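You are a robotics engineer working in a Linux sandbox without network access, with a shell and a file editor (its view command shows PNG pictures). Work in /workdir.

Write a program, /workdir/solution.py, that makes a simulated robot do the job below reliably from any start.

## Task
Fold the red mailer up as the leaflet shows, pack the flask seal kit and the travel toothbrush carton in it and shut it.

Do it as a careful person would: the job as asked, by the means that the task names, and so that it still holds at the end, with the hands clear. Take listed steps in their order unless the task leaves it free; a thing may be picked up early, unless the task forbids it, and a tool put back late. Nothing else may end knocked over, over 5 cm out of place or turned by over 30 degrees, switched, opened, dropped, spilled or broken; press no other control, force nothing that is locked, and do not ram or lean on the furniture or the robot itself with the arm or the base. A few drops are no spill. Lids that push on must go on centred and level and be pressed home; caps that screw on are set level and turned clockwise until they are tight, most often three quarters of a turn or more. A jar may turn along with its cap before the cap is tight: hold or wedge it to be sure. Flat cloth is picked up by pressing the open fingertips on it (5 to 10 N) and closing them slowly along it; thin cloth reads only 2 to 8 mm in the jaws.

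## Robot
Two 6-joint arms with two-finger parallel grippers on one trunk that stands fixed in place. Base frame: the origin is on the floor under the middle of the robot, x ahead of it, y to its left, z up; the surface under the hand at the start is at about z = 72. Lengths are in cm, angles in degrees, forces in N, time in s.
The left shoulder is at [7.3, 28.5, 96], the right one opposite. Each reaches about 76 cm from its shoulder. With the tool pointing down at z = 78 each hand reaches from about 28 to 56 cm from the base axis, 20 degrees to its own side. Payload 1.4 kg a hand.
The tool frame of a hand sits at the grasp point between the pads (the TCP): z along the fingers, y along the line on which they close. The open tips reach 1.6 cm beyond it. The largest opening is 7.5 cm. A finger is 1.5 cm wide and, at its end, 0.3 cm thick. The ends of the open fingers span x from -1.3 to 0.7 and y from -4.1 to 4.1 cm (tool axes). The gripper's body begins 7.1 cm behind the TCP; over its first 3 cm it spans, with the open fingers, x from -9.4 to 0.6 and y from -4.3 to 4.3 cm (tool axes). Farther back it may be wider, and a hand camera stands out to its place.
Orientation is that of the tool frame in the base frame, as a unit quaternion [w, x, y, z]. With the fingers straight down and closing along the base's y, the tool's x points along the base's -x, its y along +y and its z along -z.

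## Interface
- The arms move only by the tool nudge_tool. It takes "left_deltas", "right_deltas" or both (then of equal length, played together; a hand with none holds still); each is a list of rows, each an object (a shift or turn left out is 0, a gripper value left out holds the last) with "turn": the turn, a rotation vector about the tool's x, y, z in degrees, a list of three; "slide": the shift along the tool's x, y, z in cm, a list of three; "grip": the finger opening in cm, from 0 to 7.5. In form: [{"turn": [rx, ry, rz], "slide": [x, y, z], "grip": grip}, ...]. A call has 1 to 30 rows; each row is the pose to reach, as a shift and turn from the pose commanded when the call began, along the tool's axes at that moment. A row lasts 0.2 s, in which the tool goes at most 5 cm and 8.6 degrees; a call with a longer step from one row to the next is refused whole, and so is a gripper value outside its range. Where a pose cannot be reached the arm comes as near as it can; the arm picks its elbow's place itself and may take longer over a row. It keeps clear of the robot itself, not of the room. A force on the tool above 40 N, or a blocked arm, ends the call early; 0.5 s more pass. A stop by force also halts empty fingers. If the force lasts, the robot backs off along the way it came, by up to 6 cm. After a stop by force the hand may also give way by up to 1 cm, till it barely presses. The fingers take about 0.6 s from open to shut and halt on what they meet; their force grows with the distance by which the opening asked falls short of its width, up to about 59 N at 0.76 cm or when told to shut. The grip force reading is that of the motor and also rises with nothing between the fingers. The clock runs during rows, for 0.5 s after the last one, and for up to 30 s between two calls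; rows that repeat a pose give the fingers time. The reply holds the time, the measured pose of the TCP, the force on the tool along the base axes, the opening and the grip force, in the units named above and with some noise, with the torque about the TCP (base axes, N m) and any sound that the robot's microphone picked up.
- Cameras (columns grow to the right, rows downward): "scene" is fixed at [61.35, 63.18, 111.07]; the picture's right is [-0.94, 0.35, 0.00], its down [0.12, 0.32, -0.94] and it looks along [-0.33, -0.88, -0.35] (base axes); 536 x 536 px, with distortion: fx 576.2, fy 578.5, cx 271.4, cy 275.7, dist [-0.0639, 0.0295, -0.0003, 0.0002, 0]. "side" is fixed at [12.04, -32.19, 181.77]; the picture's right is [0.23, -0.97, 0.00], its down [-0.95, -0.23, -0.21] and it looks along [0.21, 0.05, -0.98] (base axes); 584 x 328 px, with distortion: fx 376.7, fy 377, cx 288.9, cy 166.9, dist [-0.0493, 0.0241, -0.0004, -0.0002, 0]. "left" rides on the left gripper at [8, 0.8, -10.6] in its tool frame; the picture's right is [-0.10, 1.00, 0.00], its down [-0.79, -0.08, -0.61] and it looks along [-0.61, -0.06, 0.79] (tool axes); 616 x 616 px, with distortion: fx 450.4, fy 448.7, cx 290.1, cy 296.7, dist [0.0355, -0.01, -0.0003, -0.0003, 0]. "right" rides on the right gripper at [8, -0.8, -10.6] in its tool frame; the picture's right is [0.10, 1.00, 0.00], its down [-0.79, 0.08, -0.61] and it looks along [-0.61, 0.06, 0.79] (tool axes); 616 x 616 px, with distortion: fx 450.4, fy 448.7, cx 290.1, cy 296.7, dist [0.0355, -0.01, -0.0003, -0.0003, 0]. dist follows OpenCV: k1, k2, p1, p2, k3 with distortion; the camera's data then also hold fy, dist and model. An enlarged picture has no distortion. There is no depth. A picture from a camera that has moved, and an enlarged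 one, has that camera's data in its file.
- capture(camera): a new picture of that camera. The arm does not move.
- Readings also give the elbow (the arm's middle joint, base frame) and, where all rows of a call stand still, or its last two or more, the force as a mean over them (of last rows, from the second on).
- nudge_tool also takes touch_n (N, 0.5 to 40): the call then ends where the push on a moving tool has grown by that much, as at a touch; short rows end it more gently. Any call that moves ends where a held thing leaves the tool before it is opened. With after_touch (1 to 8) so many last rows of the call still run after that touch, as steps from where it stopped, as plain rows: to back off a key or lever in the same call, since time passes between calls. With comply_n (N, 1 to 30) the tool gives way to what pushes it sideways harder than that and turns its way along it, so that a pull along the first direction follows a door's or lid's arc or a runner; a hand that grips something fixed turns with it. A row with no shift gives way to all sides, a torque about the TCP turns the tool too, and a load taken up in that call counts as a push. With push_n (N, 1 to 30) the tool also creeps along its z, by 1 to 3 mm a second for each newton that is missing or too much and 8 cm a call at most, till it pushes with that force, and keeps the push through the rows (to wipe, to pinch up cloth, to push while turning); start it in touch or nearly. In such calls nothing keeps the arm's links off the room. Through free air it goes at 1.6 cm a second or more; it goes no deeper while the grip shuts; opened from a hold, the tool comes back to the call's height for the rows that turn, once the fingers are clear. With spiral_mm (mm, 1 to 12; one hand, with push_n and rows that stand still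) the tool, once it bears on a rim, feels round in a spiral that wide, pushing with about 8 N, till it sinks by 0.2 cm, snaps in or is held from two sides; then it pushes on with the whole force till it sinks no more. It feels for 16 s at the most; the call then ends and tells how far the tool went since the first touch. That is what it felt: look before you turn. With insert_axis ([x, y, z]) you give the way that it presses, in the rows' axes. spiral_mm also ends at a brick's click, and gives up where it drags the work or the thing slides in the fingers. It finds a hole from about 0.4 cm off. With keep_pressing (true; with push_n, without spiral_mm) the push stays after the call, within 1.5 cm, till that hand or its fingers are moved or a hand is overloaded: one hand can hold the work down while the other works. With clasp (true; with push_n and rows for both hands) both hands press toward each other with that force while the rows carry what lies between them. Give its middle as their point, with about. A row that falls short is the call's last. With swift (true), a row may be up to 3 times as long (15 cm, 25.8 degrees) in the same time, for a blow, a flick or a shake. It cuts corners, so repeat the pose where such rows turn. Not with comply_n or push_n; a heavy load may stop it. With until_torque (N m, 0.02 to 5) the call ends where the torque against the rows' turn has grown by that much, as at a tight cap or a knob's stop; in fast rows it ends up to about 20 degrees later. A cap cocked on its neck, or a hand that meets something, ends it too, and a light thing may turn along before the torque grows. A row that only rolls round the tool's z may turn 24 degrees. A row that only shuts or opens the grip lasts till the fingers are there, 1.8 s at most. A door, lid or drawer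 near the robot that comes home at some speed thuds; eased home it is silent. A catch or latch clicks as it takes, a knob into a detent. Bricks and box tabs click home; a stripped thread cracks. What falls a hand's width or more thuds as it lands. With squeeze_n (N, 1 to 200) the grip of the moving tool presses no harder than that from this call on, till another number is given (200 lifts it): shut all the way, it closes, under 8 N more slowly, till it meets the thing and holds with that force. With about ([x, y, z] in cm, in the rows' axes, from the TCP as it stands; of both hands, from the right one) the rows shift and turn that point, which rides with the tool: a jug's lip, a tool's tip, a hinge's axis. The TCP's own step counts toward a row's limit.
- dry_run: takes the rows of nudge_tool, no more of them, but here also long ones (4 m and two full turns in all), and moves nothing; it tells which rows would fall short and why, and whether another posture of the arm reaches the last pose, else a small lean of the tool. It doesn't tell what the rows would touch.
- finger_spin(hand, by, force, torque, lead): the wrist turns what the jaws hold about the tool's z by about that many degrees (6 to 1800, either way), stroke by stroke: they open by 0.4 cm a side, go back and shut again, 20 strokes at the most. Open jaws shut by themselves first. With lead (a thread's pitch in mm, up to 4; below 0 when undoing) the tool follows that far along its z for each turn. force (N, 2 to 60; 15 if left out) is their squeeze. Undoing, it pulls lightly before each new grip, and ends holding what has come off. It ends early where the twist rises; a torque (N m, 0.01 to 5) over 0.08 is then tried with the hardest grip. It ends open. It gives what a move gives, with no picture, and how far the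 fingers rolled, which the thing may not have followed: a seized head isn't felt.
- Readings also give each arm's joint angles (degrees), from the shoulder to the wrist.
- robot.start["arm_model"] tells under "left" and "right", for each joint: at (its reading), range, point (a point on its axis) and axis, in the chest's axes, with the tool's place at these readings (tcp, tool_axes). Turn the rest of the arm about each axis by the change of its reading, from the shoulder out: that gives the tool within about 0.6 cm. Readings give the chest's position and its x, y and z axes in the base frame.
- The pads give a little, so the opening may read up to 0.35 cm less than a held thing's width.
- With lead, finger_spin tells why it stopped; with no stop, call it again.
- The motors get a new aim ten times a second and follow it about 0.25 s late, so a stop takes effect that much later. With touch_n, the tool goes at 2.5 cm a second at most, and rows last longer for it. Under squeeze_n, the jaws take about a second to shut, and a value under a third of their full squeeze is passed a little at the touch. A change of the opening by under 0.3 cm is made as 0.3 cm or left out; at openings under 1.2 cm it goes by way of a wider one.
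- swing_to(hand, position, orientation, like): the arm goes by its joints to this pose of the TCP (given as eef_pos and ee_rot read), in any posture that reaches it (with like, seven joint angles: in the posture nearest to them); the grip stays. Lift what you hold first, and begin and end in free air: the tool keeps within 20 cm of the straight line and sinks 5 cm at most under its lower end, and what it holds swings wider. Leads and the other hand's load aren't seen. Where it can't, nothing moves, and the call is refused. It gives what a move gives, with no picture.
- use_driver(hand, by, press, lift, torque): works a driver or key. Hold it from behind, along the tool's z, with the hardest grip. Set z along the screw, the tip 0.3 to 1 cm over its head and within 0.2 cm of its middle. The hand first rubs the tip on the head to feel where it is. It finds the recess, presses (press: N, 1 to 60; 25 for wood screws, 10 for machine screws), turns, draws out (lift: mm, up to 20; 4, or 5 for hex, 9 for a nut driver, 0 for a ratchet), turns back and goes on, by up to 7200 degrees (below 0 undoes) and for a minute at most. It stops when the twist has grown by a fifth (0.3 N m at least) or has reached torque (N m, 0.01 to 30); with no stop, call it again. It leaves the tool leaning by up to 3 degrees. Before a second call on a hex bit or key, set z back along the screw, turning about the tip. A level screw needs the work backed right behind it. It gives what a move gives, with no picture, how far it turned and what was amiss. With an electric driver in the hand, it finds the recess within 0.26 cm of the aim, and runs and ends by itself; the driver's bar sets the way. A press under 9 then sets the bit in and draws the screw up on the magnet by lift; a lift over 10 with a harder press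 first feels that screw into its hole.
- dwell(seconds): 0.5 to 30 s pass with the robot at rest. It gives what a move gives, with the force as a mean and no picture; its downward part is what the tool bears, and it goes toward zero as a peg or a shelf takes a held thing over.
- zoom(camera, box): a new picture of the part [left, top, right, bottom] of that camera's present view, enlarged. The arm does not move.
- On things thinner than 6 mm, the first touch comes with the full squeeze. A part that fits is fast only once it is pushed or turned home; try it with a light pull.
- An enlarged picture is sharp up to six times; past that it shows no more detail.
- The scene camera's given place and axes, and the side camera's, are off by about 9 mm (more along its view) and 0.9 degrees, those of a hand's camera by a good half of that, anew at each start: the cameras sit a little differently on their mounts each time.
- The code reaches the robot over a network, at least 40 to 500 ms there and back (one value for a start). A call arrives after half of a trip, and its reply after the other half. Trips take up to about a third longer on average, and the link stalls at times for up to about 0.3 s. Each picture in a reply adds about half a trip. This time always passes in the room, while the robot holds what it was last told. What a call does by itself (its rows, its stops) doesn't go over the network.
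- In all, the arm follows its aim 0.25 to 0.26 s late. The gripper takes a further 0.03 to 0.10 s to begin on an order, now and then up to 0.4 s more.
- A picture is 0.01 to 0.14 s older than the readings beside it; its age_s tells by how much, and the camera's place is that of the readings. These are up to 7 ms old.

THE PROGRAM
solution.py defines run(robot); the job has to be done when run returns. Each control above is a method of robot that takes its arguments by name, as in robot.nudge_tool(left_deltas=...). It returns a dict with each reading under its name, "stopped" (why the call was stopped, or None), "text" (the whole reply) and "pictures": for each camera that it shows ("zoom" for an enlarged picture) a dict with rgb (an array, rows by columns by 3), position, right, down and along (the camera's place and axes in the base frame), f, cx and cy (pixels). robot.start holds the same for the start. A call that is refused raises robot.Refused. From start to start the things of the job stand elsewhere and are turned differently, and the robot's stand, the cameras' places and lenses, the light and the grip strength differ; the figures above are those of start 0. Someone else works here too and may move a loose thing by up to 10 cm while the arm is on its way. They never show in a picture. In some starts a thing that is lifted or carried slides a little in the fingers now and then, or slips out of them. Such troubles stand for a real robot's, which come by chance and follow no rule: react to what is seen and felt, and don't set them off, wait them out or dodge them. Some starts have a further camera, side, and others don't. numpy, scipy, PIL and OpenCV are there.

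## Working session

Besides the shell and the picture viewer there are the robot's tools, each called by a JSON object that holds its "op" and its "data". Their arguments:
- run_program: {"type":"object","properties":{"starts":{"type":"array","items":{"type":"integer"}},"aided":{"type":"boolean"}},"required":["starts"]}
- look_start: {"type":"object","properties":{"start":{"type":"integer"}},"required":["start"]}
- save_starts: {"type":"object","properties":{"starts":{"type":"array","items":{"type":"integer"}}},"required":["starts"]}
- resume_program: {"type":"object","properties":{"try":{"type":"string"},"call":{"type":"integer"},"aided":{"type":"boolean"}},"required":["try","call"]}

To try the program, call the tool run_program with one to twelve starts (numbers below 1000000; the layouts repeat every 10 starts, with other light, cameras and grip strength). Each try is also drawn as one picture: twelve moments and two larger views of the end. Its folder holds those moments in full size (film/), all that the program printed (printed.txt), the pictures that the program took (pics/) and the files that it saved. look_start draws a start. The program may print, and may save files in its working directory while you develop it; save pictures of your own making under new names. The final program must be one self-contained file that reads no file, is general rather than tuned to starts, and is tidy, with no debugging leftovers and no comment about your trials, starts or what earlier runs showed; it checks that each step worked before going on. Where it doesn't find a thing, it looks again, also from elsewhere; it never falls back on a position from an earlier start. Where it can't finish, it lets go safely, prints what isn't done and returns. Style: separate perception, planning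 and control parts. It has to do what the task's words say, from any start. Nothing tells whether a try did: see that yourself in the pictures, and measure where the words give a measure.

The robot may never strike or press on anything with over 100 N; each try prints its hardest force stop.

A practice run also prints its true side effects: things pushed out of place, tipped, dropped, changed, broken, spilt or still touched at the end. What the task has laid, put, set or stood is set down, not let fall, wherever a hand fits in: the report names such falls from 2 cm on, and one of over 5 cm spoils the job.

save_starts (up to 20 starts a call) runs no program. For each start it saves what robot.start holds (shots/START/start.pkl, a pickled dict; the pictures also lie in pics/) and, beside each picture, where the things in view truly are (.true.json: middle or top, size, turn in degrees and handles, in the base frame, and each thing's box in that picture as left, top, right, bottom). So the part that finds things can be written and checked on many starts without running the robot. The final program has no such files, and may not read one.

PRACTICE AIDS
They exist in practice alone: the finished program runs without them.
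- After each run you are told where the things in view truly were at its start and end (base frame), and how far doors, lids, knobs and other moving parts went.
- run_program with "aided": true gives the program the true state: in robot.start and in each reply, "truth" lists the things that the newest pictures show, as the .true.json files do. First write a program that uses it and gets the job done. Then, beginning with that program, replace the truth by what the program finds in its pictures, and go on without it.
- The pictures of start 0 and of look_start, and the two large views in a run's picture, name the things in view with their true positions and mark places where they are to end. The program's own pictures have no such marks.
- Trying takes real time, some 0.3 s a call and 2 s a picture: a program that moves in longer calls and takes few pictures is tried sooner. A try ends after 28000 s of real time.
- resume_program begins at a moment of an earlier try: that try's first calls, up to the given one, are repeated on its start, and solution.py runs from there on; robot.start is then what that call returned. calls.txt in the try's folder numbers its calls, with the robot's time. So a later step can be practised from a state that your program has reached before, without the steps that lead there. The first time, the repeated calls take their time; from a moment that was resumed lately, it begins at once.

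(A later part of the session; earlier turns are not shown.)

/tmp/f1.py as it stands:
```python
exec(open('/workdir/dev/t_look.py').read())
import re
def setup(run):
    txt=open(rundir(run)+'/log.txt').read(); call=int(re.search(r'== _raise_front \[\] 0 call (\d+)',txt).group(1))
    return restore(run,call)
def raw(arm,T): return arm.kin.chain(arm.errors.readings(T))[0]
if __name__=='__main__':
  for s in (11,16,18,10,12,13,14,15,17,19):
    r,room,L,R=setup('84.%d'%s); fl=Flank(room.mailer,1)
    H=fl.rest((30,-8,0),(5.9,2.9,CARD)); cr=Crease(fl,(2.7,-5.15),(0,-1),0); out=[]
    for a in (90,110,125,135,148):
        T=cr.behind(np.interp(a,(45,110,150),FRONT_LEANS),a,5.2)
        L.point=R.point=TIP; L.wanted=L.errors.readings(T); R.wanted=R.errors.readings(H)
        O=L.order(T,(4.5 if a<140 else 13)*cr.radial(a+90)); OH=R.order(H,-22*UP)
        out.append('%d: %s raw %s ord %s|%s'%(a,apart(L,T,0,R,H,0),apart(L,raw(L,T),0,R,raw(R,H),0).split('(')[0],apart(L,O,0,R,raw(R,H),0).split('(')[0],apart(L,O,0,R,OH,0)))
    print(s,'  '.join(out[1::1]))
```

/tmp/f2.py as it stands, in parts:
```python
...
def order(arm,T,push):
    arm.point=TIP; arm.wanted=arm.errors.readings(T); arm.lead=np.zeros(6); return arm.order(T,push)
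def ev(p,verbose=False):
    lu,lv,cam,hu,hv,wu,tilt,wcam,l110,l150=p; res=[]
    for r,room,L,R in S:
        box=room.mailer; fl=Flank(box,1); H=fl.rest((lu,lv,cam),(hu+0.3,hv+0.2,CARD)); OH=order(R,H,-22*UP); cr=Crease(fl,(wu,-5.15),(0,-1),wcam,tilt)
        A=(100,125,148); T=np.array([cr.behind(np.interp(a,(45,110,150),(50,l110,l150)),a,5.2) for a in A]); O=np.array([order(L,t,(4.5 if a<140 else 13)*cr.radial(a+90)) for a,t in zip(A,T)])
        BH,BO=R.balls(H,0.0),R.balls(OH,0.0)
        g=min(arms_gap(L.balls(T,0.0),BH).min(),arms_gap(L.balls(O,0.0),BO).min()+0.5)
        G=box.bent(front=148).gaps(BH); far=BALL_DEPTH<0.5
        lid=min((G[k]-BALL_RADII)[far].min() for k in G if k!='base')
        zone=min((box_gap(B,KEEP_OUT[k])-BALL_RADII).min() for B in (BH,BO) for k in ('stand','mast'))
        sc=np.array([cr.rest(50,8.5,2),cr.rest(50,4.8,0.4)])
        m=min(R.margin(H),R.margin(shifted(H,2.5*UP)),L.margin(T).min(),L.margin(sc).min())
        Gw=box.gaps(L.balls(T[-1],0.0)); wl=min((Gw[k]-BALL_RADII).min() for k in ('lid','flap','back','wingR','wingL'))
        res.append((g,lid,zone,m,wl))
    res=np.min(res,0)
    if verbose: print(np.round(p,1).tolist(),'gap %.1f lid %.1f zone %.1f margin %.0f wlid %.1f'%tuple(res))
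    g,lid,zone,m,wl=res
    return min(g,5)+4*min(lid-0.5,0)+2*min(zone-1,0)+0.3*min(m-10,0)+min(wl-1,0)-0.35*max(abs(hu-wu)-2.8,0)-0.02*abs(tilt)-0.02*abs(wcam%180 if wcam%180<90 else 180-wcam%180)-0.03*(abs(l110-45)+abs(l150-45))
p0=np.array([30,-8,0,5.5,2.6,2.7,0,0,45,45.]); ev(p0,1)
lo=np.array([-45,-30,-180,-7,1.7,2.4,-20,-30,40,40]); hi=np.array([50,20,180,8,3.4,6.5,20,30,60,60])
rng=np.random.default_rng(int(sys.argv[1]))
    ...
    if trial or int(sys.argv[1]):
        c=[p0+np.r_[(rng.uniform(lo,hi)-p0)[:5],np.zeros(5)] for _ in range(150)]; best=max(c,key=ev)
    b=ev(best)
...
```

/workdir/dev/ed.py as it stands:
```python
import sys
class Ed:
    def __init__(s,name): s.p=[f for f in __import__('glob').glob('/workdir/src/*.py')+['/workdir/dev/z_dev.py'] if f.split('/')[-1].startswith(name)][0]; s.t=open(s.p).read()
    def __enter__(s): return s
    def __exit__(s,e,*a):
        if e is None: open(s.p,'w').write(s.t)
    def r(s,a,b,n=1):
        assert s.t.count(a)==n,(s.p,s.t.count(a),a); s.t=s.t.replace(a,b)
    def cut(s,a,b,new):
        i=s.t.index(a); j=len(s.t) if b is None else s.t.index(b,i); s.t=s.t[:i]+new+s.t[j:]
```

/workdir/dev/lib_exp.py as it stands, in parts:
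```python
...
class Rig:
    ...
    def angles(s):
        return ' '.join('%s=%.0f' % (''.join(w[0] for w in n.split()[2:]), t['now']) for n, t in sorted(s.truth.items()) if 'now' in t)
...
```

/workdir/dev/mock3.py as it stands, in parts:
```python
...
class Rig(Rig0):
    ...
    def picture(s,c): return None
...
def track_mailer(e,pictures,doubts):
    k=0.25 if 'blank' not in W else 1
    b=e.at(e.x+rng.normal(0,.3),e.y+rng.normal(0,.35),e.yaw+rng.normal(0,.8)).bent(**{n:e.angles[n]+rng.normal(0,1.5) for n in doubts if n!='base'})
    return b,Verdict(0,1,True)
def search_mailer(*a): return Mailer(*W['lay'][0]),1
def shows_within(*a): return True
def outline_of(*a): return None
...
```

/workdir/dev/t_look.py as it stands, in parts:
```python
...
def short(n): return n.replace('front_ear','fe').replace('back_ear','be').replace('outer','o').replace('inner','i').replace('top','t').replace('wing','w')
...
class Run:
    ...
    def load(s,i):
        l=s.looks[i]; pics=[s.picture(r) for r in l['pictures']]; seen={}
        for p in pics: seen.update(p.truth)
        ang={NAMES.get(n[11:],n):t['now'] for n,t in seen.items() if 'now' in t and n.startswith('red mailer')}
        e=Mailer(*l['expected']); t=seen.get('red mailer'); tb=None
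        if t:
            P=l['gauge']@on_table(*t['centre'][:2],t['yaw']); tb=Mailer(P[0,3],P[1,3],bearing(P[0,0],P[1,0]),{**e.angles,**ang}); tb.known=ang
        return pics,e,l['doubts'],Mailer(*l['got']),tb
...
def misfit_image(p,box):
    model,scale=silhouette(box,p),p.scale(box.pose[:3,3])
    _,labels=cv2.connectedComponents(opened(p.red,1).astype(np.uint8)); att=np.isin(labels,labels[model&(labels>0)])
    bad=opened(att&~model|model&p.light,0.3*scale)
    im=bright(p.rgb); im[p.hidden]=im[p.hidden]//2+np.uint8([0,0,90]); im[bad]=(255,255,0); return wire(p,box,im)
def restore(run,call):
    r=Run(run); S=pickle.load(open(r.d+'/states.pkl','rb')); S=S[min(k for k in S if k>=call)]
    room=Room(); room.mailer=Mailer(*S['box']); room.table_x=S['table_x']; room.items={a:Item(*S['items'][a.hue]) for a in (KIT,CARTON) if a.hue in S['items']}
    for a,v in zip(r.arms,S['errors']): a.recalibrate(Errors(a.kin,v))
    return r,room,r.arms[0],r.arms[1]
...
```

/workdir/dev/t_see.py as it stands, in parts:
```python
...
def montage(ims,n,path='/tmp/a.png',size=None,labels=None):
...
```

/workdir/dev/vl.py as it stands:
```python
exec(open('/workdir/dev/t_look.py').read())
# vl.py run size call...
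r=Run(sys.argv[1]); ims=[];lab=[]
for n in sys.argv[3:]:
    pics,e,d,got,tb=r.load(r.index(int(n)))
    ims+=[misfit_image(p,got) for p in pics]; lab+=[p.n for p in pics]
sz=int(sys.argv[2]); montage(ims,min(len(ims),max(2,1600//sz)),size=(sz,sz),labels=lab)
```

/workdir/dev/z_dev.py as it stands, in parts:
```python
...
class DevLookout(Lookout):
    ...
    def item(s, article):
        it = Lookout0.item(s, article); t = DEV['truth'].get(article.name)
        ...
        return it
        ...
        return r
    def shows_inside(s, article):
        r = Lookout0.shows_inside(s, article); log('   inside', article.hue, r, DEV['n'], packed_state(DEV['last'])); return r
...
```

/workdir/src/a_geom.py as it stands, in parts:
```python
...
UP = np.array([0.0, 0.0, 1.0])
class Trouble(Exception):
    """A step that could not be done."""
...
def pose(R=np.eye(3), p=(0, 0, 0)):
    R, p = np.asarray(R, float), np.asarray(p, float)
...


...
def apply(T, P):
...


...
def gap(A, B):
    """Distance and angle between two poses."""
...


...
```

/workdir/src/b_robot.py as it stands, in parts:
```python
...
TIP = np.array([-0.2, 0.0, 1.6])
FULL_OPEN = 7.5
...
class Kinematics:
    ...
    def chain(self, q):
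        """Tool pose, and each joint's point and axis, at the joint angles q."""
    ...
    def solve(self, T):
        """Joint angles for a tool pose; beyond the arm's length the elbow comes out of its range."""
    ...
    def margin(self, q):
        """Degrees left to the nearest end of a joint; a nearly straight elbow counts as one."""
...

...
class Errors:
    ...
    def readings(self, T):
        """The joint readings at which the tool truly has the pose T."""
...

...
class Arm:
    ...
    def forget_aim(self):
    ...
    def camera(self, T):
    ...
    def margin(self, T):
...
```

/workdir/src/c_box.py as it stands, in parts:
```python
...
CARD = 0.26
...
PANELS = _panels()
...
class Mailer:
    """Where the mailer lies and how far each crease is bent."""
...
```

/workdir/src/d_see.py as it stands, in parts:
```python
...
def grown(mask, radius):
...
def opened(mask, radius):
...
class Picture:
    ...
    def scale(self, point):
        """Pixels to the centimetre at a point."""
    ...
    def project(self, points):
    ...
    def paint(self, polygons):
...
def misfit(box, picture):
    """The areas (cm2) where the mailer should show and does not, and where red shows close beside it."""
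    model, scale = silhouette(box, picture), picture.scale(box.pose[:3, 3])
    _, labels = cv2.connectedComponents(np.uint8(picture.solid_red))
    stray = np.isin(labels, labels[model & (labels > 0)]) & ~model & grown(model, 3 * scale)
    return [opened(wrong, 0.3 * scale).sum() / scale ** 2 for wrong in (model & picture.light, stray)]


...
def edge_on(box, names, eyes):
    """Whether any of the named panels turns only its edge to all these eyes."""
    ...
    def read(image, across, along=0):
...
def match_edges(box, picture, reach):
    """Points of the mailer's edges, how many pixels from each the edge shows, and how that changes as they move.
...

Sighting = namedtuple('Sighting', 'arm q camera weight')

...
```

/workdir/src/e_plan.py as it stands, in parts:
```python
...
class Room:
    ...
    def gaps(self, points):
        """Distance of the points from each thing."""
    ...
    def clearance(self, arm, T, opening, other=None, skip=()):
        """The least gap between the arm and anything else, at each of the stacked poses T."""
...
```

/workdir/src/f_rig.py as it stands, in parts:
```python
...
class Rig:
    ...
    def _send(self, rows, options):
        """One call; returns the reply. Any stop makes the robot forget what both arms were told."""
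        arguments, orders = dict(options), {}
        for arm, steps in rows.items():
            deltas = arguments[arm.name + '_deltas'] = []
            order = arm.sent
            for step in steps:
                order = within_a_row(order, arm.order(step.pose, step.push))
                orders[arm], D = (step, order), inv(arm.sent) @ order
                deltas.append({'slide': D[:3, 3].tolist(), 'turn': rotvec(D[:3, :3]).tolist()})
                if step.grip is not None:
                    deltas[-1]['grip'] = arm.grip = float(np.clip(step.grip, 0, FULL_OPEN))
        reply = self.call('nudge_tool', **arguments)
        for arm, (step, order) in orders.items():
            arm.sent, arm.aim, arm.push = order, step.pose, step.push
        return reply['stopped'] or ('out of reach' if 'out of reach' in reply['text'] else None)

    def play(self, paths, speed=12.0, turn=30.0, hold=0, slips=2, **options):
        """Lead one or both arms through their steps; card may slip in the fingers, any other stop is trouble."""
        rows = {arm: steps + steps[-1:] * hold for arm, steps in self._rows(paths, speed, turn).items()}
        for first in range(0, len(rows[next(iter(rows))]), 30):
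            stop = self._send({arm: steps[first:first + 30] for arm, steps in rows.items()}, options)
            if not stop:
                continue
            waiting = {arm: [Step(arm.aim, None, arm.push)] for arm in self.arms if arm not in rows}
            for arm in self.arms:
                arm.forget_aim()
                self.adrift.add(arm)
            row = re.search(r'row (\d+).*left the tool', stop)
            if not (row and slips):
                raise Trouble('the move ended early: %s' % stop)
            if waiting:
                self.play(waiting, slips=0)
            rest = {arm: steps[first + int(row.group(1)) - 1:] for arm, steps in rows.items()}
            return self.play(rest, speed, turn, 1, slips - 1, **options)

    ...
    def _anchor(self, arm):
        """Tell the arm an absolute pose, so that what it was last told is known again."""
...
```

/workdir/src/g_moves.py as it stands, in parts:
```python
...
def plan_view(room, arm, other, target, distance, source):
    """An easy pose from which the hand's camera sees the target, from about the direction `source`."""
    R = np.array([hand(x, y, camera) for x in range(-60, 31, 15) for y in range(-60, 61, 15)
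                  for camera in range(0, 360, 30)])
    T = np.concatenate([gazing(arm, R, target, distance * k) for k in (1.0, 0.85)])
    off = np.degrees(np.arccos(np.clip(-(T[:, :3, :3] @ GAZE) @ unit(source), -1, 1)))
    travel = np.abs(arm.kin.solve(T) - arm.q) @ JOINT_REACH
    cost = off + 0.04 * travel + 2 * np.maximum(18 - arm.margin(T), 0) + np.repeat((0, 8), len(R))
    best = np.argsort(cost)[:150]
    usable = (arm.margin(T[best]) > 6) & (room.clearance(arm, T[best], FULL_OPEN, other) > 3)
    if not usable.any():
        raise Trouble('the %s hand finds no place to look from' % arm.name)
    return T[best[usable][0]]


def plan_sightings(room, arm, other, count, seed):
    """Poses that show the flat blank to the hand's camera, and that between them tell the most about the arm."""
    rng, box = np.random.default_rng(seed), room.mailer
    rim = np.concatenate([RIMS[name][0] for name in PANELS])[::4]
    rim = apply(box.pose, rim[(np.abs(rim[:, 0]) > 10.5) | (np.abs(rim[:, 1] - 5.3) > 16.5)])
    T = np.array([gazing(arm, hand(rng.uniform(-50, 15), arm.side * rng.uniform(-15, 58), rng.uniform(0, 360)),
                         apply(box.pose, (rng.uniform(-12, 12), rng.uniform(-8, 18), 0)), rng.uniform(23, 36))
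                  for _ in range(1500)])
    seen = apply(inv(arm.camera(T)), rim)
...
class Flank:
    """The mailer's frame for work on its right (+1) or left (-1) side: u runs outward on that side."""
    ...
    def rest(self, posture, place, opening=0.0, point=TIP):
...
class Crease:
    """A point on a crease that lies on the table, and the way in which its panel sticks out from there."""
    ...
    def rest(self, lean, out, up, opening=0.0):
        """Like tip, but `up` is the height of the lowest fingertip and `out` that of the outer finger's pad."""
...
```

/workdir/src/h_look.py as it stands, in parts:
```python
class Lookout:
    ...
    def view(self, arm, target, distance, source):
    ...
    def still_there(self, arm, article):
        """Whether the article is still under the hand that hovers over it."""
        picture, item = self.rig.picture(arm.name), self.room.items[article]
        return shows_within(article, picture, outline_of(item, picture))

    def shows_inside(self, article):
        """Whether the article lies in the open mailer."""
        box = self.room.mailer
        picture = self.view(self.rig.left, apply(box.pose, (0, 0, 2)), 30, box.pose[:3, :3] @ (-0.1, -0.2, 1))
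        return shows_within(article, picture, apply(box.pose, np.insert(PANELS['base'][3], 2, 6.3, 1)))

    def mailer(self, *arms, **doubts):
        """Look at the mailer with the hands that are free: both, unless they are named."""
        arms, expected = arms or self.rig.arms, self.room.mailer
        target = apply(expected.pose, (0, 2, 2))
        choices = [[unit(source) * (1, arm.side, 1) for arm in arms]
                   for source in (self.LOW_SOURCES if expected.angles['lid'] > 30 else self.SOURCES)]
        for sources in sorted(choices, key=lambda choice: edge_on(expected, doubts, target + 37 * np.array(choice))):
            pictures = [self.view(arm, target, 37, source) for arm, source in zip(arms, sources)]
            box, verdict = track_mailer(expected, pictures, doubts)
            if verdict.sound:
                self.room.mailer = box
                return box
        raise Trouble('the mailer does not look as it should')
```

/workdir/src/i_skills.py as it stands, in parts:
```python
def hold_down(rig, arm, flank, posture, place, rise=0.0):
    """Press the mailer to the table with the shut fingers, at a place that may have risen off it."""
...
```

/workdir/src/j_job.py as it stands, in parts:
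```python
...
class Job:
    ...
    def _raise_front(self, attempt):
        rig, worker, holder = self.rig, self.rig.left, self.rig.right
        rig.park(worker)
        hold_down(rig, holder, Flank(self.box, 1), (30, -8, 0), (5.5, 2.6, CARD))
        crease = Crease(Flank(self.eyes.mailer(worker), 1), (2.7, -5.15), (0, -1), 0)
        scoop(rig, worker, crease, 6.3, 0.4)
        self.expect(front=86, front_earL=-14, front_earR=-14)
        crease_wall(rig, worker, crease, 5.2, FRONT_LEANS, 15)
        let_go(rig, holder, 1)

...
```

```bash
cd /workdir; sed -i 's/lid=min((G\[k\]-BALL_RADII)\[far\].min() for k in G if k!=.base.)/lid,who=min(((G[k]-BALL_RADII)[far].min()+(0.6 if k.startswith(("front","outer","top","inner")) else 0),k+":"+part(np.flatnonzero(far)[(G[k]-BALL_RADII)[far].argmin()])) for k in G if k!="base"); W.append((round(lid,1),who))/; s/res=\[\]$/res=[]; W=[]/; s/%tuple(res))/%tuple(res),min(W))/; s/-0.35\*max(abs(hu-wu)-2.8,0)/-1.5*max(abs(hu-wu)-2.8,0)/; s/min(g,5)/min(g,4.5)/; s/4\*min(lid-0.5,0)/3*min(lid-0.9,0)/' /tmp/f2.py; sed -i 's/^    if trial or int.*/    if 1:/; s/c=\[p0+np.r_\[(rng.uniform(lo,hi)-p0)\[:5\],np.zeros(5)\] for _ in range(150)\]/c=[np.r_[rng.uniform(lo,hi)[:3],u+2.8,2.6,u,0,0,45,45] for u in rng.uniform(2.4,5.2,200)]/' /tmp/f2.py; export OMP_NUM_THREADS=1; (python3 /tmp/f2.py 3 > /tmp/o1.txt &); python3 /tmp/f2.py 2; sleep 10; cat /tmp/o1.txt
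```

```text
[30.0, -8.0, 0.0, 5.5, 2.6, 2.7, 0.0, 0.0, 45.0, 45.0] gap -0.5 lid -0.1 zone 0.2 margin 28 wlid 6.1 (np.float64(-0.1), 'wingR:palm')
0.41 [31.4, 12.2, 87.6, 7.9, 2.3, 5.1, -7.8, -0.2, 44.5, 45.4] gap 3.5 lid -0.1 zone 1.0 margin 29 wlid 6.1 (np.float64(-0.1), 'wingR:cam')
1.49 [40.7, 4.7, 71.0, 6.6, 2.3, 3.8, -6.7, -9.5, 45.0, 45.5] gap 3.3 lid 0.4 zone 1.1 margin 29 wlid 6.0 (np.float64(0.4), 'front:f4')
0.60 [32.2, 10.6, 87.5, 7.8, 2.6, 5.0, -0.1, -3.0, 45.5, 46.3] gap 3.5 lid -0.0 zone 1.0 margin 28 wlid 6.1 (np.float64(-0.0), 'wingR:cam')
[30.0, -8.0, 0.0, 5.5, 2.6, 2.7, 0.0, 0.0, 45.0, 45.0] gap -0.5 lid -0.1 zone 0.2 margin 28 wlid 6.1 (np.float64(-0.1), 'wingR:palm')
-0.20 [29.8, 10.5, 121.7, 6.3, 2.8, 3.5, 0.5, -5.7, 44.9, 45.0] gap 4.5 lid -0.6 zone 1.1 margin 27 wlid 6.1 (np.float64(-0.6), 'wingR:cam')
-0.11 [32.8, -3.1, 44.6, 7.0, 2.5, 4.2, -16.2, -7.0, 47.8, 51.5] gap 2.1 lid 0.4 zone 1.0 margin 13 wlid 6.0 (np.float64(0.4), 'front:f3')
1.37 [40.3, 2.0, 66.3, 6.5, 2.5, 3.8, -11.6, -4.4, 44.9, 50.8] gap 3.3 lid 0.4 zone 1.6 margin 21 wlid 6.0 (np.float64(0.4), 'front:f4')
```

```bash
cd /workdir; sed -i 's/hi=np.array(\[50,20,180,8,3.4,6.5,20,30,60,60\])/hi=np.array([50,40,180,11.5,4.0,8.7,20,30,60,60])/; s/rng.uniform(2.4,5.2,200)/rng.uniform(5,8.7,300)/; s/(0.6 if k.startswith/(0.3 if k.startswith/' /tmp/f2.py; export OMP_NUM_THREADS=1; (python3 /tmp/f2.py 3 > /tmp/o1.txt &); python3 /tmp/f2.py 2; sleep 10; cat /tmp/o1.txt
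```

```text
[30.0, -8.0, 0.0, 5.5, 2.6, 2.7, 0.0, 0.0, 45.0, 45.0] gap -0.5 lid -0.1 zone 0.2 margin 28 wlid 6.1 (np.float64(-0.1), 'wingR:palm')
2.66 [22.8, 5.2, 94.0, 11.3, 2.8, 8.5, -3.7, -7.1, 44.6, 51.3] gap 3.1 lid 1.0 zone 1.0 margin 26 wlid 6.1 (np.float64(1.0), 'front_earR:f3')
1.28 [27.4, 11.9, 88.7, 9.4, 2.1, 6.6, -3.3, -0.5, 45.6, 46.1] gap 3.2 lid 0.3 zone 1.0 margin 28 wlid 6.1 (np.float64(0.3), 'wingR:cam')
-0.26 [-3.0, 38.6, -58.1, 9.3, 2.8, 6.9, 0.2, 0.1, 45.0, 45.1] gap 4.6 lid -0.7 zone 5.3 margin 11 wlid 6.1 (np.float64(-0.7), 'back:f4')
[30.0, -8.0, 0.0, 5.5, 2.6, 2.7, 0.0, 0.0, 45.0, 45.0] gap -0.5 lid -0.1 zone 0.2 margin 28 wlid 6.1 (np.float64(-0.1), 'wingR:palm')
-1.46 [-31.5, 31.7, -70.3, 9.6, 2.6, 6.8, 0.0, -0.8, 45.0, 44.9] gap 4.0 lid -0.9 zone 6.8 margin 12 wlid 6.1 (np.float64(-0.9), 'back:f5')
2.55 [24.3, 5.7, 92.4, 10.8, 2.8, 8.2, -5.0, -9.5, 44.8, 47.2] gap 3.0 lid 0.9 zone 1.0 margin 28 wlid 6.0 (np.float64(0.9), 'front_earR:f3')
1.29 [29.5, 9.4, 88.1, 8.9, 2.5, 6.1, -2.4, -8.1, 44.6, 45.4] gap 3.4 lid 0.3 zone 1.0 margin 28 wlid 6.0 (np.float64(0.3), 'wingR:cam')
```

```bash
cd /workdir; python3 dev/vl.py 84.11 400 170 174 178; grep -B8 -A12 "arm was blocked" runs/084_start19/verbose.txt | cut -c1-200 | head -40; grep -B3 -A6 "sprung open" runs/084_start1[25]/log.txt | cut -c18-250
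```

```text
      264 l at [-11.5, 4.6, 5.0] aim [-11.6, 4.6, 4.9] F [1, -8, 3] o 0.0
      265 l at [-14.7, 4.6, 6.0] aim [-14.6, 4.6, 5.9] F [1, 0, -2] o 0.0
      266 r at [5.4, -2.5, 7.6] aim [5.2, -2.3, 7.7] F [-1, 0, -3] o 0.0
#270  box 41.0 -0.2 -90 err(0.0 -0.2 -1)  back=65/65 beL=84/84 
== _fold_ear [-1, 'front'] 0 call 270 t 813.5
      273 r at [3.1, -1.8, 1.0] aim [3.0, -1.7, 1.2] F [0, -1, 2] o 0.0
      274 r at [2.9, -1.6, 1.2] aim [2.9, -1.6, 1.3] F [0, -1, 0] o 0.0
      275 r at [3.1, -1.8, 1.1] aim [3.0, -1.7, 1.2] F [-1, 1, 0] o 0.0
stopped stopped in row 10 (right hand): the arm was blocked (hand on something outside); the commanded pose is now the measured one
TROUBLE the move ended early: stopped in row 10 (right hand): the arm was blocked (hand on something outside); the commanded pose is now the measured one hold_down:1571 move:1072 play:2209 play:1065
      277 l at [-40.2, -9.1, 17.9] aim [-40.2, -9.1, 17.9] F [0, 0, 0] o 7.5
      278 r at [2.9, -2.3, 0.8] aim [2.7, -2.1, 1.0] F [0, 0, 3] o 0.0
      279 r at [2.9, -2.3, 0.8] aim [2.7, -2.1, 1.0] F [0, 0, 3] o 0.0
      280 r at [2.9, -2.3, 0.8] aim [2.7, -2.1, 1.0] F [0, 0, 3] o 0.0
      281 r at [6.2, -5.7, 6.1] aim [5.4, -4.7, 7.2] F [-2, 1, -2] o 0.0
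#287  box 40.7 -0.3 -91 err(0.1 -0.1 -1)  front=72/72 feL=-12/-12 
== _fold_ear [-1, 'front'] 1 call 287 t 854.9
      290 r at [3.1, -1.9, 1.0] aim [3.0, -1.7, 1.2] F [-1, 2, 0] o 0.0
      291 r at [3.0, -1.7, 1.1] aim [2.9, -1.6, 1.3] F [1, -1, 0] o 0.0
      292 r at [3.4, -2.7, 0.1] aim [2.9, -1.6, 0.7] F [2, -1, 26] o 0.0
#294 _fold_ear box 40.6 -0.2 -91 err(-0.0 -0.2 -1)   
      296 l at [-11.7, -9.9, 3.0] aim [-11.8, -9.8, 3.1] F [-2, 0, 1] o 0.0
log.txt-#317 _roll_side box 41.1 -1.3 -92 err(0.0 0.0 0)  oL=20/20 
log.txt-stopped stopped in row 3 (left hand): the held thing left the tool; the commanded pose is now the measured one
log.txt-#352 _roll_side box 41.1 -0.9 -92 err(-0.0 -0.1 0)  iL=56/66 
log.txt:TROUBLE the side wall has sprung open logged:2274 _roll_side:2042
log.txt-#362  box 41.2 -0.9 -92 err(0.1 -0.1 0)  front=86/87 back=86/86 beL=89/84 oL=52/52 iL=58/66 
log.txt-== _roll_side [-1] 1 call 362 t 1035.6
log.txt->> 382 _roll_over heard: click
log.txt-#388 _roll_side box 41.3 -0.8 -93 err(0.0 -0.0 -0)  tL=75/83 iL=103/96 
log.txt-#400  box 41.3 -0.9 -93 err(0.0 -0.0 -0)  front=87/88 back=89/88 oL=90/90 iL=87/94 
log.txt-== _roll_side [1] 0 call 400 t 1145.2

log.txt-#302 _roll_side box 41.3 -1.0 -92 err(0.1 0.2 -0)  oL=20/20 
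log.txt-stopped stopped in row 3 (left hand): the held thing left the tool; the commanded pose is now the measured one
log.txt-#337 _roll_side box 41.3 -0.7 -92 err(0.1 0.1 -0)  iL=55/66 
log.txt:TROUBLE the side wall has sprung open logged:2274 _roll_side:2042
log.txt-#347  box 41.3 -0.6 -92 err(0.1 0.1 -0)  front=85/86 back=86/85 beL=89/85 oL=52/52 iL=57/66 
log.txt-== _roll_side [-1] 1 call 347 t 940.1
log.txt->> 372 _roll_over heard: click
log.txt-#378 _roll_side box 41.6 -0.7 -92 err(0.1 0.1 -0) tilt1  tL=75/82 iL=103/98 
log.txt-#390  box 41.4 -0.8 -92 err(0.1 0.1 -0)  front=87/88 back=89/88 oL=90/90 iL=87/94 
log.txt-== _roll_side [1] 0 call 390 t 1057.2
```

View /tmp/a.png

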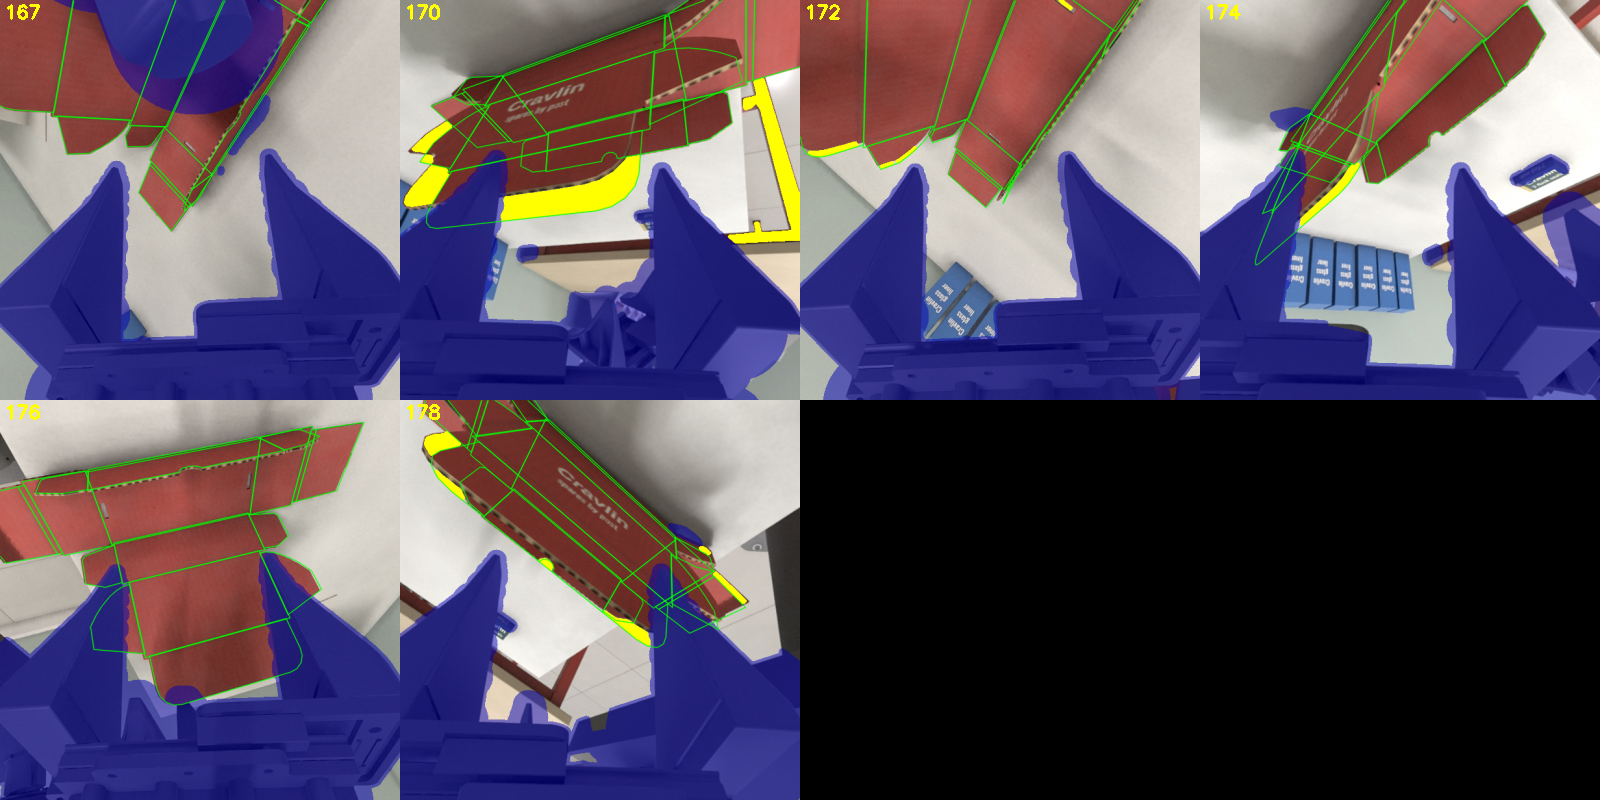

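```bash
cd /workdir; cat > /tmp/l1.py <<'E'
exec(open('/workdir/dev/t_look.py').read())
import collections
T=collections.defaultdict(list)
for s in sys.argv[1:]:
    r=Run(s)
    for i,l in enumerate(r.looks):
        pics,e,d,got,tb=r.load(i)
        box,v=track_mailer(e,pics,d)
        mf=np.sum([misfit(box,p) for p in pics],0)
        dist=min(min(g for g in box.gaps(p.pose[:3,3]).values()) for p in pics)
        key=(l['caller'],' '.join(short(k) for k in d)[:14],int(round(got.yaw/30)*30)%360)
        T[key].append((v.share,mf[0],dist))
for k,v in T.items():
    v=np.array(v); print('%-12s %-15s %3d n%2d share min %.2f med %.2f  bare max %.1f  dist min %.0f'%(*k,len(v),v[:,0].min(),np.median(v[:,0]),v[:,1].max(),v[:,2].min()))
E
export OMP_NUM_THREADS=1; time python3 /tmp/l1.py 84.10 84.12 84.13 84.14 84.15 84.17 84.19 81.3 81.9; grep -hE "^#[0-9]+ (green|purple)" runs/084_start1?/log.txt | awk '{print $2,$3,$4}' | uniq -c | tr '\n' ';' | cut -c1-1800
```

```text
                             300 n 4 share min 0.70 med 0.90  bare max 3.8  dist min 19
                             240 n 7 share min 0.97 med 0.97  bare max 0.0  dist min 29
                             180 n11 share min 0.96 med 0.97  bare max 1.6  dist min 29
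             base back fron  180 n 9 share min 0.94 med 0.95  bare max 0.0  dist min 25
_raise_back  back            180 n 9 share min 0.89 med 0.93  bare max 1.1  dist min 25
             base back beL   180 n 9 share min 0.87 med 0.90  bare max 0.3  dist min 17
_raise_front                 180 n 9 share min 0.91 med 0.93  bare max 0.9  dist min 25
             front feL feR   180 n 9 share min 0.91 med 0.93  bare max 0.4  dist min 17
                             270 n57 share min 0.59 med 0.91  bare max 11.2  dist min 17
_fold_ear                    270 n36 share min 0.78 med 0.90  bare max 0.3  dist min 23
             beR back        270 n 9 share min 0.75 med 0.91  bare max 0.3  dist min 24
             feR front       270 n 9 share min 0.85 med 0.91  bare max 1.1  dist min 21
             beL back        270 n 9 share min 0.90 med 0.93  bare max 0.0  dist min 23
             feL front       270 n10 share min 0.79 med 0.86  bare max 0.0  dist min 21
_roll_side   oL              270 n 9 share min 0.90 med 0.92  bare max 0.0  dist min 24
_roll_side   oL tL iL        270 n11 share min 0.76 med 0.89  bare max 0.0  dist min 23
             oL iL front ba  270 n11 share min 0.90 med 0.91  bare max 0.0  dist min 21
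_roll_side   oR              270 n 9 share min 0.89 med 0.91  bare max 0.0  dist min 21
_roll_side   oR tR iR        270 n 9 share min 0.86 med 0.89  bare max 0.0  dist min 21
             oR iR front ba  270 n 9 share min 0.90 med 0.91  bare max 0.0  dist min 22
                             210 n 6 share min 0.96 med 0.98  bare max 1.6  dist min 30
                             330 n 3 share min 0.97 med 0.98  bare max 0.0  dist min 30
             lid wR          270 n 2 share min 0.89 med 0.91  bare max 1.9  dist min 21
             lid wL          270 n 2 share min 0.88 med 0.89  bare max 1.4  dist min 21
             lid flap        270 n 2 share min 0.65 med 0.65  bare max 1.3  dist min 18
             lid flap        300 n 3 share min 0.93 med 0.94  bare max 1.4  dist min 21
      1 green [46.07, 14.89];      1 green [41.98, 42.19];      1 purple [29.8, -38.8];      1 purple [36.28, -42.23];      1 green [41.8, 42.11];      2 green [41.99, 42.21];      1 green [47.18, 17.35];      1 green [42.09, 42.48];      1 purple [41.32, -53.09];      1 green [50.54, 29.33];      1 green [41.89, 42.12];      1 purple [36.25, -37.51];      1 purple [42.25, -41.86];      1 green [41.92, 42.16];      1 green [41.92, 42.15];      1 green [41.92, 42.16];      1 green [41.89, 42.16];      1 green [41.93, 42.11];      1 green [41.93, 42.13];      1 green [35.9, 27.69];      1 green [41.9, 42.09];      1 purple [44.58, -31.16];      1 purple [42.23, -42.38];      1 green [41.66, 42.06];      1 purple [42.16, -42.24];      1 green [57.31, 39.97];      1 green [41.78, 42.1];      1 purple [53.41, -22.16];      1 purple [41.94, -42.08];      1 green [41.74, 42.12];      1 green [41.75, 42.11];      1 green [41.76, 42.12];      1 purple [41.93, -42.06];      1 green [38.58, 17.05];      1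 green [42.04, 42.27];      1 purple [35.17, -33.26];      1 purple [42.21, -41.89];      1 green [41.83, 42.27];      1 green [42.02, 42.21];      1 green [42.03, 42.23];      1 green [42.01, 42.24];      1 green [42.01, 42.25];      1 green [42.07, 42.22];      1 green [54.79, 23.5];      1 green [41.85, 42.09];      1 purple [38.85, -40.68];      1 purple [41.87, -42.21];      1 green [41.96, 12.01];      1 green [41.9, 42.22];      1 purple [46.77, -41.22];      1 purple [41.82, -41.92];      1 green [41.84, 42.25];      1 green [41.89, 42.31];      1 green [41.83, 42.24];      1 green [41.82, 42.27];      1 green [41.82, 42.23];      1 green [41.88, 42.3];      1 green [38.99, 36.85];      1 green [42.07, 41.99];      1 purple [40.78, -36.21];      1 purple [42.4, -42.11];   
real	6m19.189s
user	6m19.165s
sys	0m4.133s
```

```bash
cd /workdir; grep -E "^#|^==" runs/081_start9/log.txt | tail -12 | cut -c1-170; cat > /tmp/l2.py <<'E'
exec(open('/workdir/dev/t_look.py').read())
def edge_image(p,box):
    im=misfit_image(p,box); e=match_edges(box,p,3)
    for P,d in zip(p.project(e.points),e.distances): cv2.circle(im,tuple(int(x) for x in P),2,(0,255,255) if abs(d)<2.5 else (255,0,255),-1)
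    return im
ims=[];lab=[]
for s in ('81.3','81.9'):
    r=Run(s)
    i=next(i for i,l in enumerate(r.looks) if 'flap' in l['doubts'])
    for j in (i,i+1):
        pics,e,d,got,tb=r.load(j); box,v=track_mailer(e,pics,d); print(s,j,v,{k:(round(box.angles[k]),round(tb.known.get(k,0))) for k in ('lid','flap','wingL','wingR','back')})
        ims+=[edge_image(p,box) for p in pics]; lab+=[p.n for p in pics]
montage(ims,4,size=(420,420),labels=lab)
E
python3 /tmp/l2.py
```

```text
#440 purple [41.5, -42.14] err [-0.62, -0.11] -0 [12.5, 3.2, 1.8]
#461  box 40.9 0.2 -90 err(0.0 -0.1 -0)  tR=92/84 iR=87/95 beL=86/89 tL=92/85 iL=87/94
== _fold_wing [1] 0 call 461 t 1357.7
#482  box 40.9 0.3 -90 err(-0.0 -0.1 -0)  lid=-2/-1 tR=92/84 iR=87/95 wR=87/87 tL=93/85 iL=87/94
== _fold_wing [-1] 0 call 482 t 1417.1
#503  box 40.9 0.2 -90 err(0.0 -0.0 -1)  lid=-2/-2 tR=92/84 iR=87/95 tL=93/85 iL=87/94 wL=90/89
== _bend_flap [] 0 call 503 t 1480.4
#529  box 40.8 0.3 -90 err(-0.1 -0.1 -1)  lid=-9/-10 flap=64/65 tR=93/84 iR=87/95 tL=93/85 iL=87/94
== _turn [Station(place=(40.5, -1, -62), slack=(1.5, 2.5, 5.0))] 0 call 529 t 1555.1
#545  box 40.3 -0.9 -62 err(-0.0 -0.0 -0)  tR=93/84 beL=86/89 tL=93/85 iL=87/94
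== _close [] 0 call 545 t 1599.8
#595  box 40.3 -1.2 -60 err(-0.1 -0.0 -1)  lid=88/92 flap=88/88 tR=92/84 iR=87/95 beL=86/90 tL=93/85 iL=87/94
81.3 28 Verdict(cost=np.float64(-57.03181023959676), share=np.float64(0.6455906821963394), sound=np.True_) {'lid': (-11, -11), 'flap': (66, 67), 'wingL': (90, 90), 'wingR': (83, 84), 'back': (89, 90)}
81.3 29 Verdict(cost=np.float64(-41.087166534416625), share=np.float64(0.7039337474120083), sound=np.True_) {'lid': (-11, -11), 'flap': (67, 67), 'wingL': (89, 90), 'wingR': (84, 84), 'back': (89, 90)}
81.9 28 Verdict(cost=np.float64(-57.553676936682834), share=np.float64(0.6598984771573604), sound=np.True_) {'lid': (-9, -10), 'flap': (64, 65), 'wingL': (89, 89), 'wingR': (87, 87), 'back': (89, 89)}
81.9 29 Verdict(cost=np.float64(-73.50350677204707), share=np.float64(0.8157894736842105), sound=np.True_) {'lid': (-9, -10), 'flap': (65, 65), 'wingL': (89, 89), 'wingR': (86, 87), 'back': (89, 89)}
```

View /tmp/a.png

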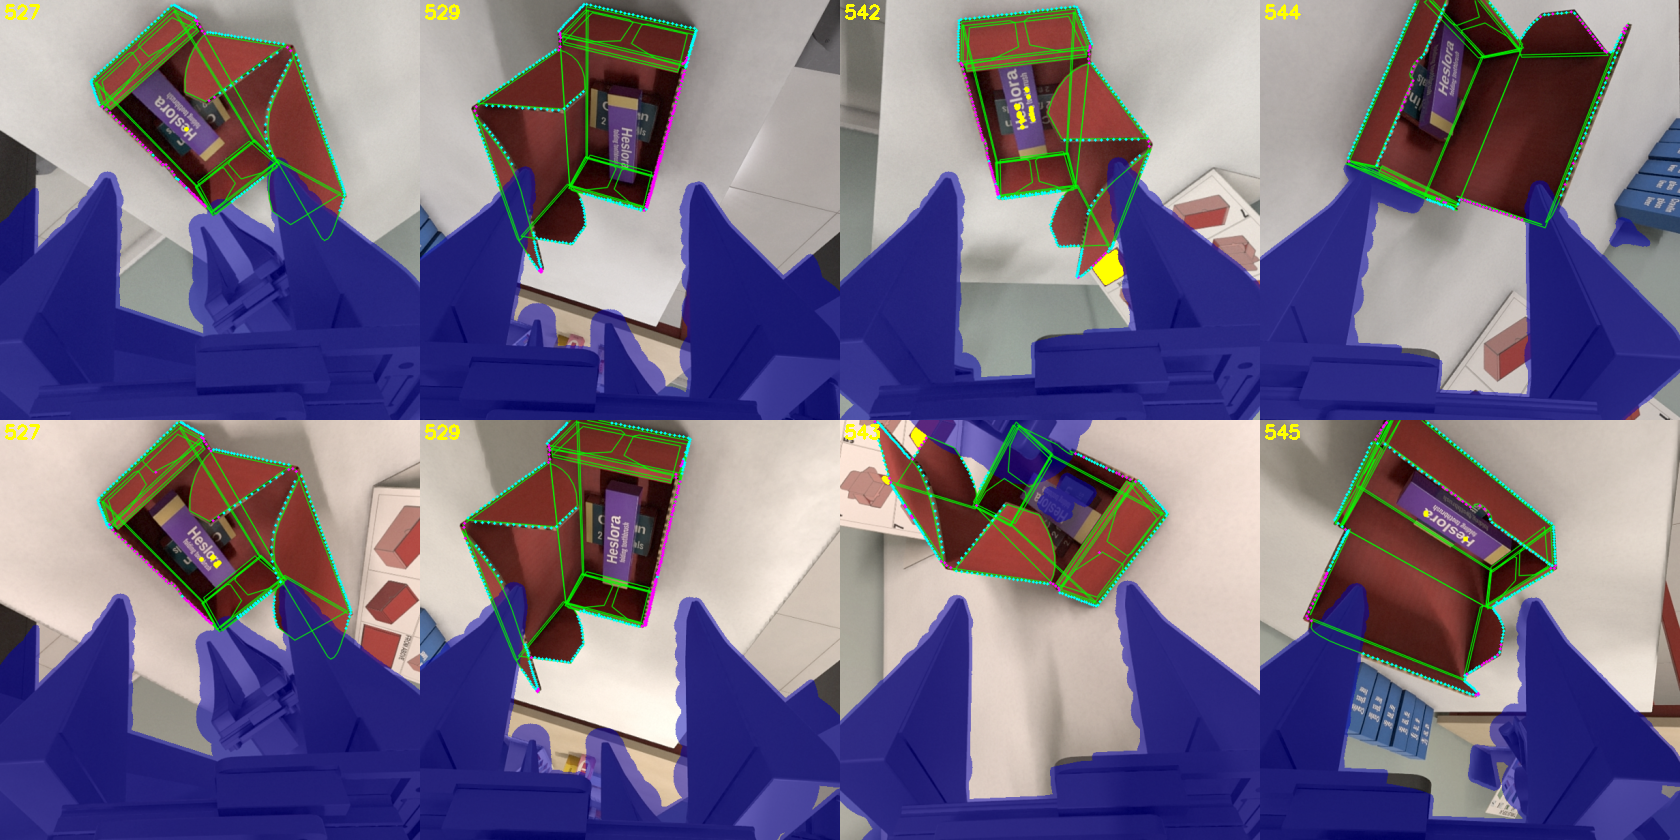

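```bash
cd /workdir; python3 - <<'E'
exec(open('dev/ed.py').read())
with Ed('d_') as e:
    e.r("""    return [opened(wrong, 0.3 * scale).sum() / scale ** 2 for wrong in (model & picture.light, stray)]""",
"""    lettering = grown(opened(np.any(list(picture.hues.values()), 0), 2), 0.8 * scale)
    return [opened(wrong, 0.3 * scale).sum() / scale ** 2 for wrong in (model & picture.light & ~lettering, stray)]""")
    e.cut("def shows_within(","Sighting = ",'''def hue_area(article, picture, outline):
    """How much of the article's colour (cm2) shows inside an outline."""
    return (opened(picture.hues[article.hue], 1) & picture.paint([outline])).sum() / picture.scale(outline.mean(0)) ** 2


def lies_as_seen(article, item, picture):
    """Whether the article's colour shows where the item is, and not on the table round it."""
    tight, wide = (hue_area(article, picture, outline_of(item._replace(size=item.size + (more, more, 0)), picture))
                   for more in (1.4, 8))
    return tight > 0.95 * wide + 3


''')
with Ed('h_') as e:
    e.cut("        picture, item = self.rig.picture(arm.name), self.room.items[article]","    def shows_inside","        return lies_as_seen(article, self.room.items[article], self.rig.picture(arm.name))\n\n")
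    e.r("return shows_within(article, picture, apply(box.pose, np.insert(PANELS['base'][3], 2, 6.3, 1)))","return hue_area(article, picture, apply(box.pose, np.insert(PANELS['base'][3], 2, 3.5, 1))) > 3")
    e.cut("        for sources in sorted(choices",None,'''        fits = []
        for sources in sorted(choices, key=lambda choice: edge_on(expected, doubts, target + 37 * np.array(choice))):
            pictures = [self.view(arm, target, 37, source) for arm, source in zip(arms, sources)]
            fits.append(track_mailer(expected, pictures, doubts))
            box, verdict = min(fits, key=lambda fit: (not fit[1].sound, -fit[1].share))
            if verdict.share > 0.5:
                self.room.mailer = box
            if verdict.sound:
                break
        if verdict.share < 0.56:
            raise Trouble('the mailer does not look as it should')
        return box
''')
with Ed('g_') as e:
    e.cut("    best = np.argsort(cost)[:150]","def plan_sightings",'''    T = T[np.argsort(cost)[:300]]
    gaps = room.clearance(arm, T, FULL_OPEN, other)
    if room.mailer is not None:
        nearness = np.min(list(room.mailer.gaps(arm.camera(T)[:, :3, 3]).values()), 0)
        gaps = np.minimum(gaps, nearness / 3)
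    for berth in (5, 3):
        usable = (arm.margin(T) > 6) & (gaps > berth)
        if usable.any():
            return T[usable][0]
    raise Trouble('the %s hand finds no place to look from' % arm.name)


''')
with Ed('f_') as e:
    e.r('''"""One call; returns the reply. Any stop makes the robot forget what both arms were told."""''','''"""One call; returns why it was stopped, if it was."""''')
    e.r('''        return reply['stopped'] or ('out of reach' if 'out of reach' in reply['text'] else None)
''','''        if 'out of reach' in reply['text'] and not reply['stopped']:
            for arm in rows:
                arm.forget_aim()
                self._anchor(arm)
            raise Trouble('an arm has fallen short of its way')
        return reply['stopped']
''')
    e.r('''"""Lead one or both arms through their steps; card may slip in the fingers, any other stop is trouble."""''','''"""Lead one or both arms through their steps; card may slip in the fingers, any other stop is trouble.

        A stop makes the robot forget what both arms were told.
        """''')
with Ed('j_') as e:
    e.r("hold_down(rig, holder, Flank(self.box, 1), (30, -8, 0), (5.5, 2.6, CARD))","hold_down(rig, holder, Flank(self.box, 1), (24, 6, 92), (10.7, 2.8, CARD))")
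    e.r("Crease(Flank(self.eyes.mailer(worker), 1), (2.7, -5.15), (0, -1), 0)","Crease(Flank(self.eyes.mailer(worker), 1), (8.0, -5.15), (0, -1), -8, -4)")
E
sed -i 's/^def shows_within.*/def lies_as_seen(*a): return True\ndef hue_area(*a): return 9/' dev/mock3.py
cat > /tmp/h1.py <<'E'
exec(open('/workdir/dev/t_look.py').read())
import re
r,room,L,R=restore('84.19',271)
def off(arm,fl,posture,place,F=22):
    T=fl.rest(posture,place); arm.point=TIP; arm.wanted=arm.errors.readings(T); arm.lead=np.zeros(6); O=arm.order(T,-F*UP); Rw=arm.kin.chain(arm.wanted)[0]
    return np.round(gap(O,Rw),1),np.round(O[:3,3]-Rw[:3,3],1),np.round(arm.kin.solve(O)-arm.wanted,1)
print('earL front',*off(R,Flank(room.mailer,1),(25,-25,-90),(3,-1.7,CARD)))
print('earL back',*off(R,Flank(room.mailer,1),(25,-25,-90),(3,.2,CARD)))
print('earR front',*off(L,Flank(room.mailer,-1),(25,-25,-90),(3,-1.7,CARD)))
b=Mailer(43,9,178); f=Flank(b,1)
print('loosen',*off(R,f,(10,30,0),(0,8.5,CARD))); print('loosen2',*off(R,f,(10,35,0),(2.7,1,CARD))); print('back',*off(L,f,(0,-55,0),(0,-2,CARD))); print('front',*off(R,f,(24,6,92),(10.7,2.8,CARD)))
E
python3 /tmp/h1.py; grep -h -A1 "arm was blocked" runs/0[5-8]*/log.txt | cut -c1-190 | head -20; sed -n 270,279p runs/084_start19/calls.txt
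```

```text
earL front [12.7 22.2] [-8.1 -6.7 -7.2] [-0.   6.3  3.9 11.8  3.  -1.2]
earL back [13.  22.5] [-8.3 -6.6 -7.5] [-0.   6.6  4.  11.7  3.2 -1.2]
earR front [12.  20.7] [-7.5  6.4 -6.9] [-0.   6.4  3.8 10.2  4.3 -1.9]
loosen [12.1 19.6] [-6.5 -6.3 -8.1] [-0.   7.1  4.   7.4  7.2 -1.6]
loosen2 [14.3 22.8] [-6.6 -8.  -9.8] [-0.   7.7  4.4 10.   7.  -1.8]
back [ 9.1 16. ] [-2.5  3.4 -8. ] [-0.   5.8  2.2 -3.2 15.7 -4.2]
front [ 9.7 15.2] [-4.8 -4.6 -7. ] [-0.   6.6  3.5  2.6 -9.   2. ]
stopped stopped in row 10 (right hand): the arm was blocked (hand on something outside); the commanded pose is now the measured one
TROUBLE the move ended early: stopped in row 10 (right hand): the arm was blocked (hand on something outside); the commanded pose is now the measured one hold_down:1571 move:1072 play:2209 p
#287  box 40.7 -0.3 -91 err(0.1 -0.1 -1)  front=72/72 feL=-12/-12 
270 813.8 s capture
271 820.8 s nudge_tool
272 825.6 s nudge_tool
273 826.8 s nudge_tool
274 828.0 s nudge_tool
275 829.2 s nudge_tool
276 832.5 s nudge_tool
277 833.9 s nudge_tool
278 835.3 s nudge_tool
279 836.7 s nudge_tool
```

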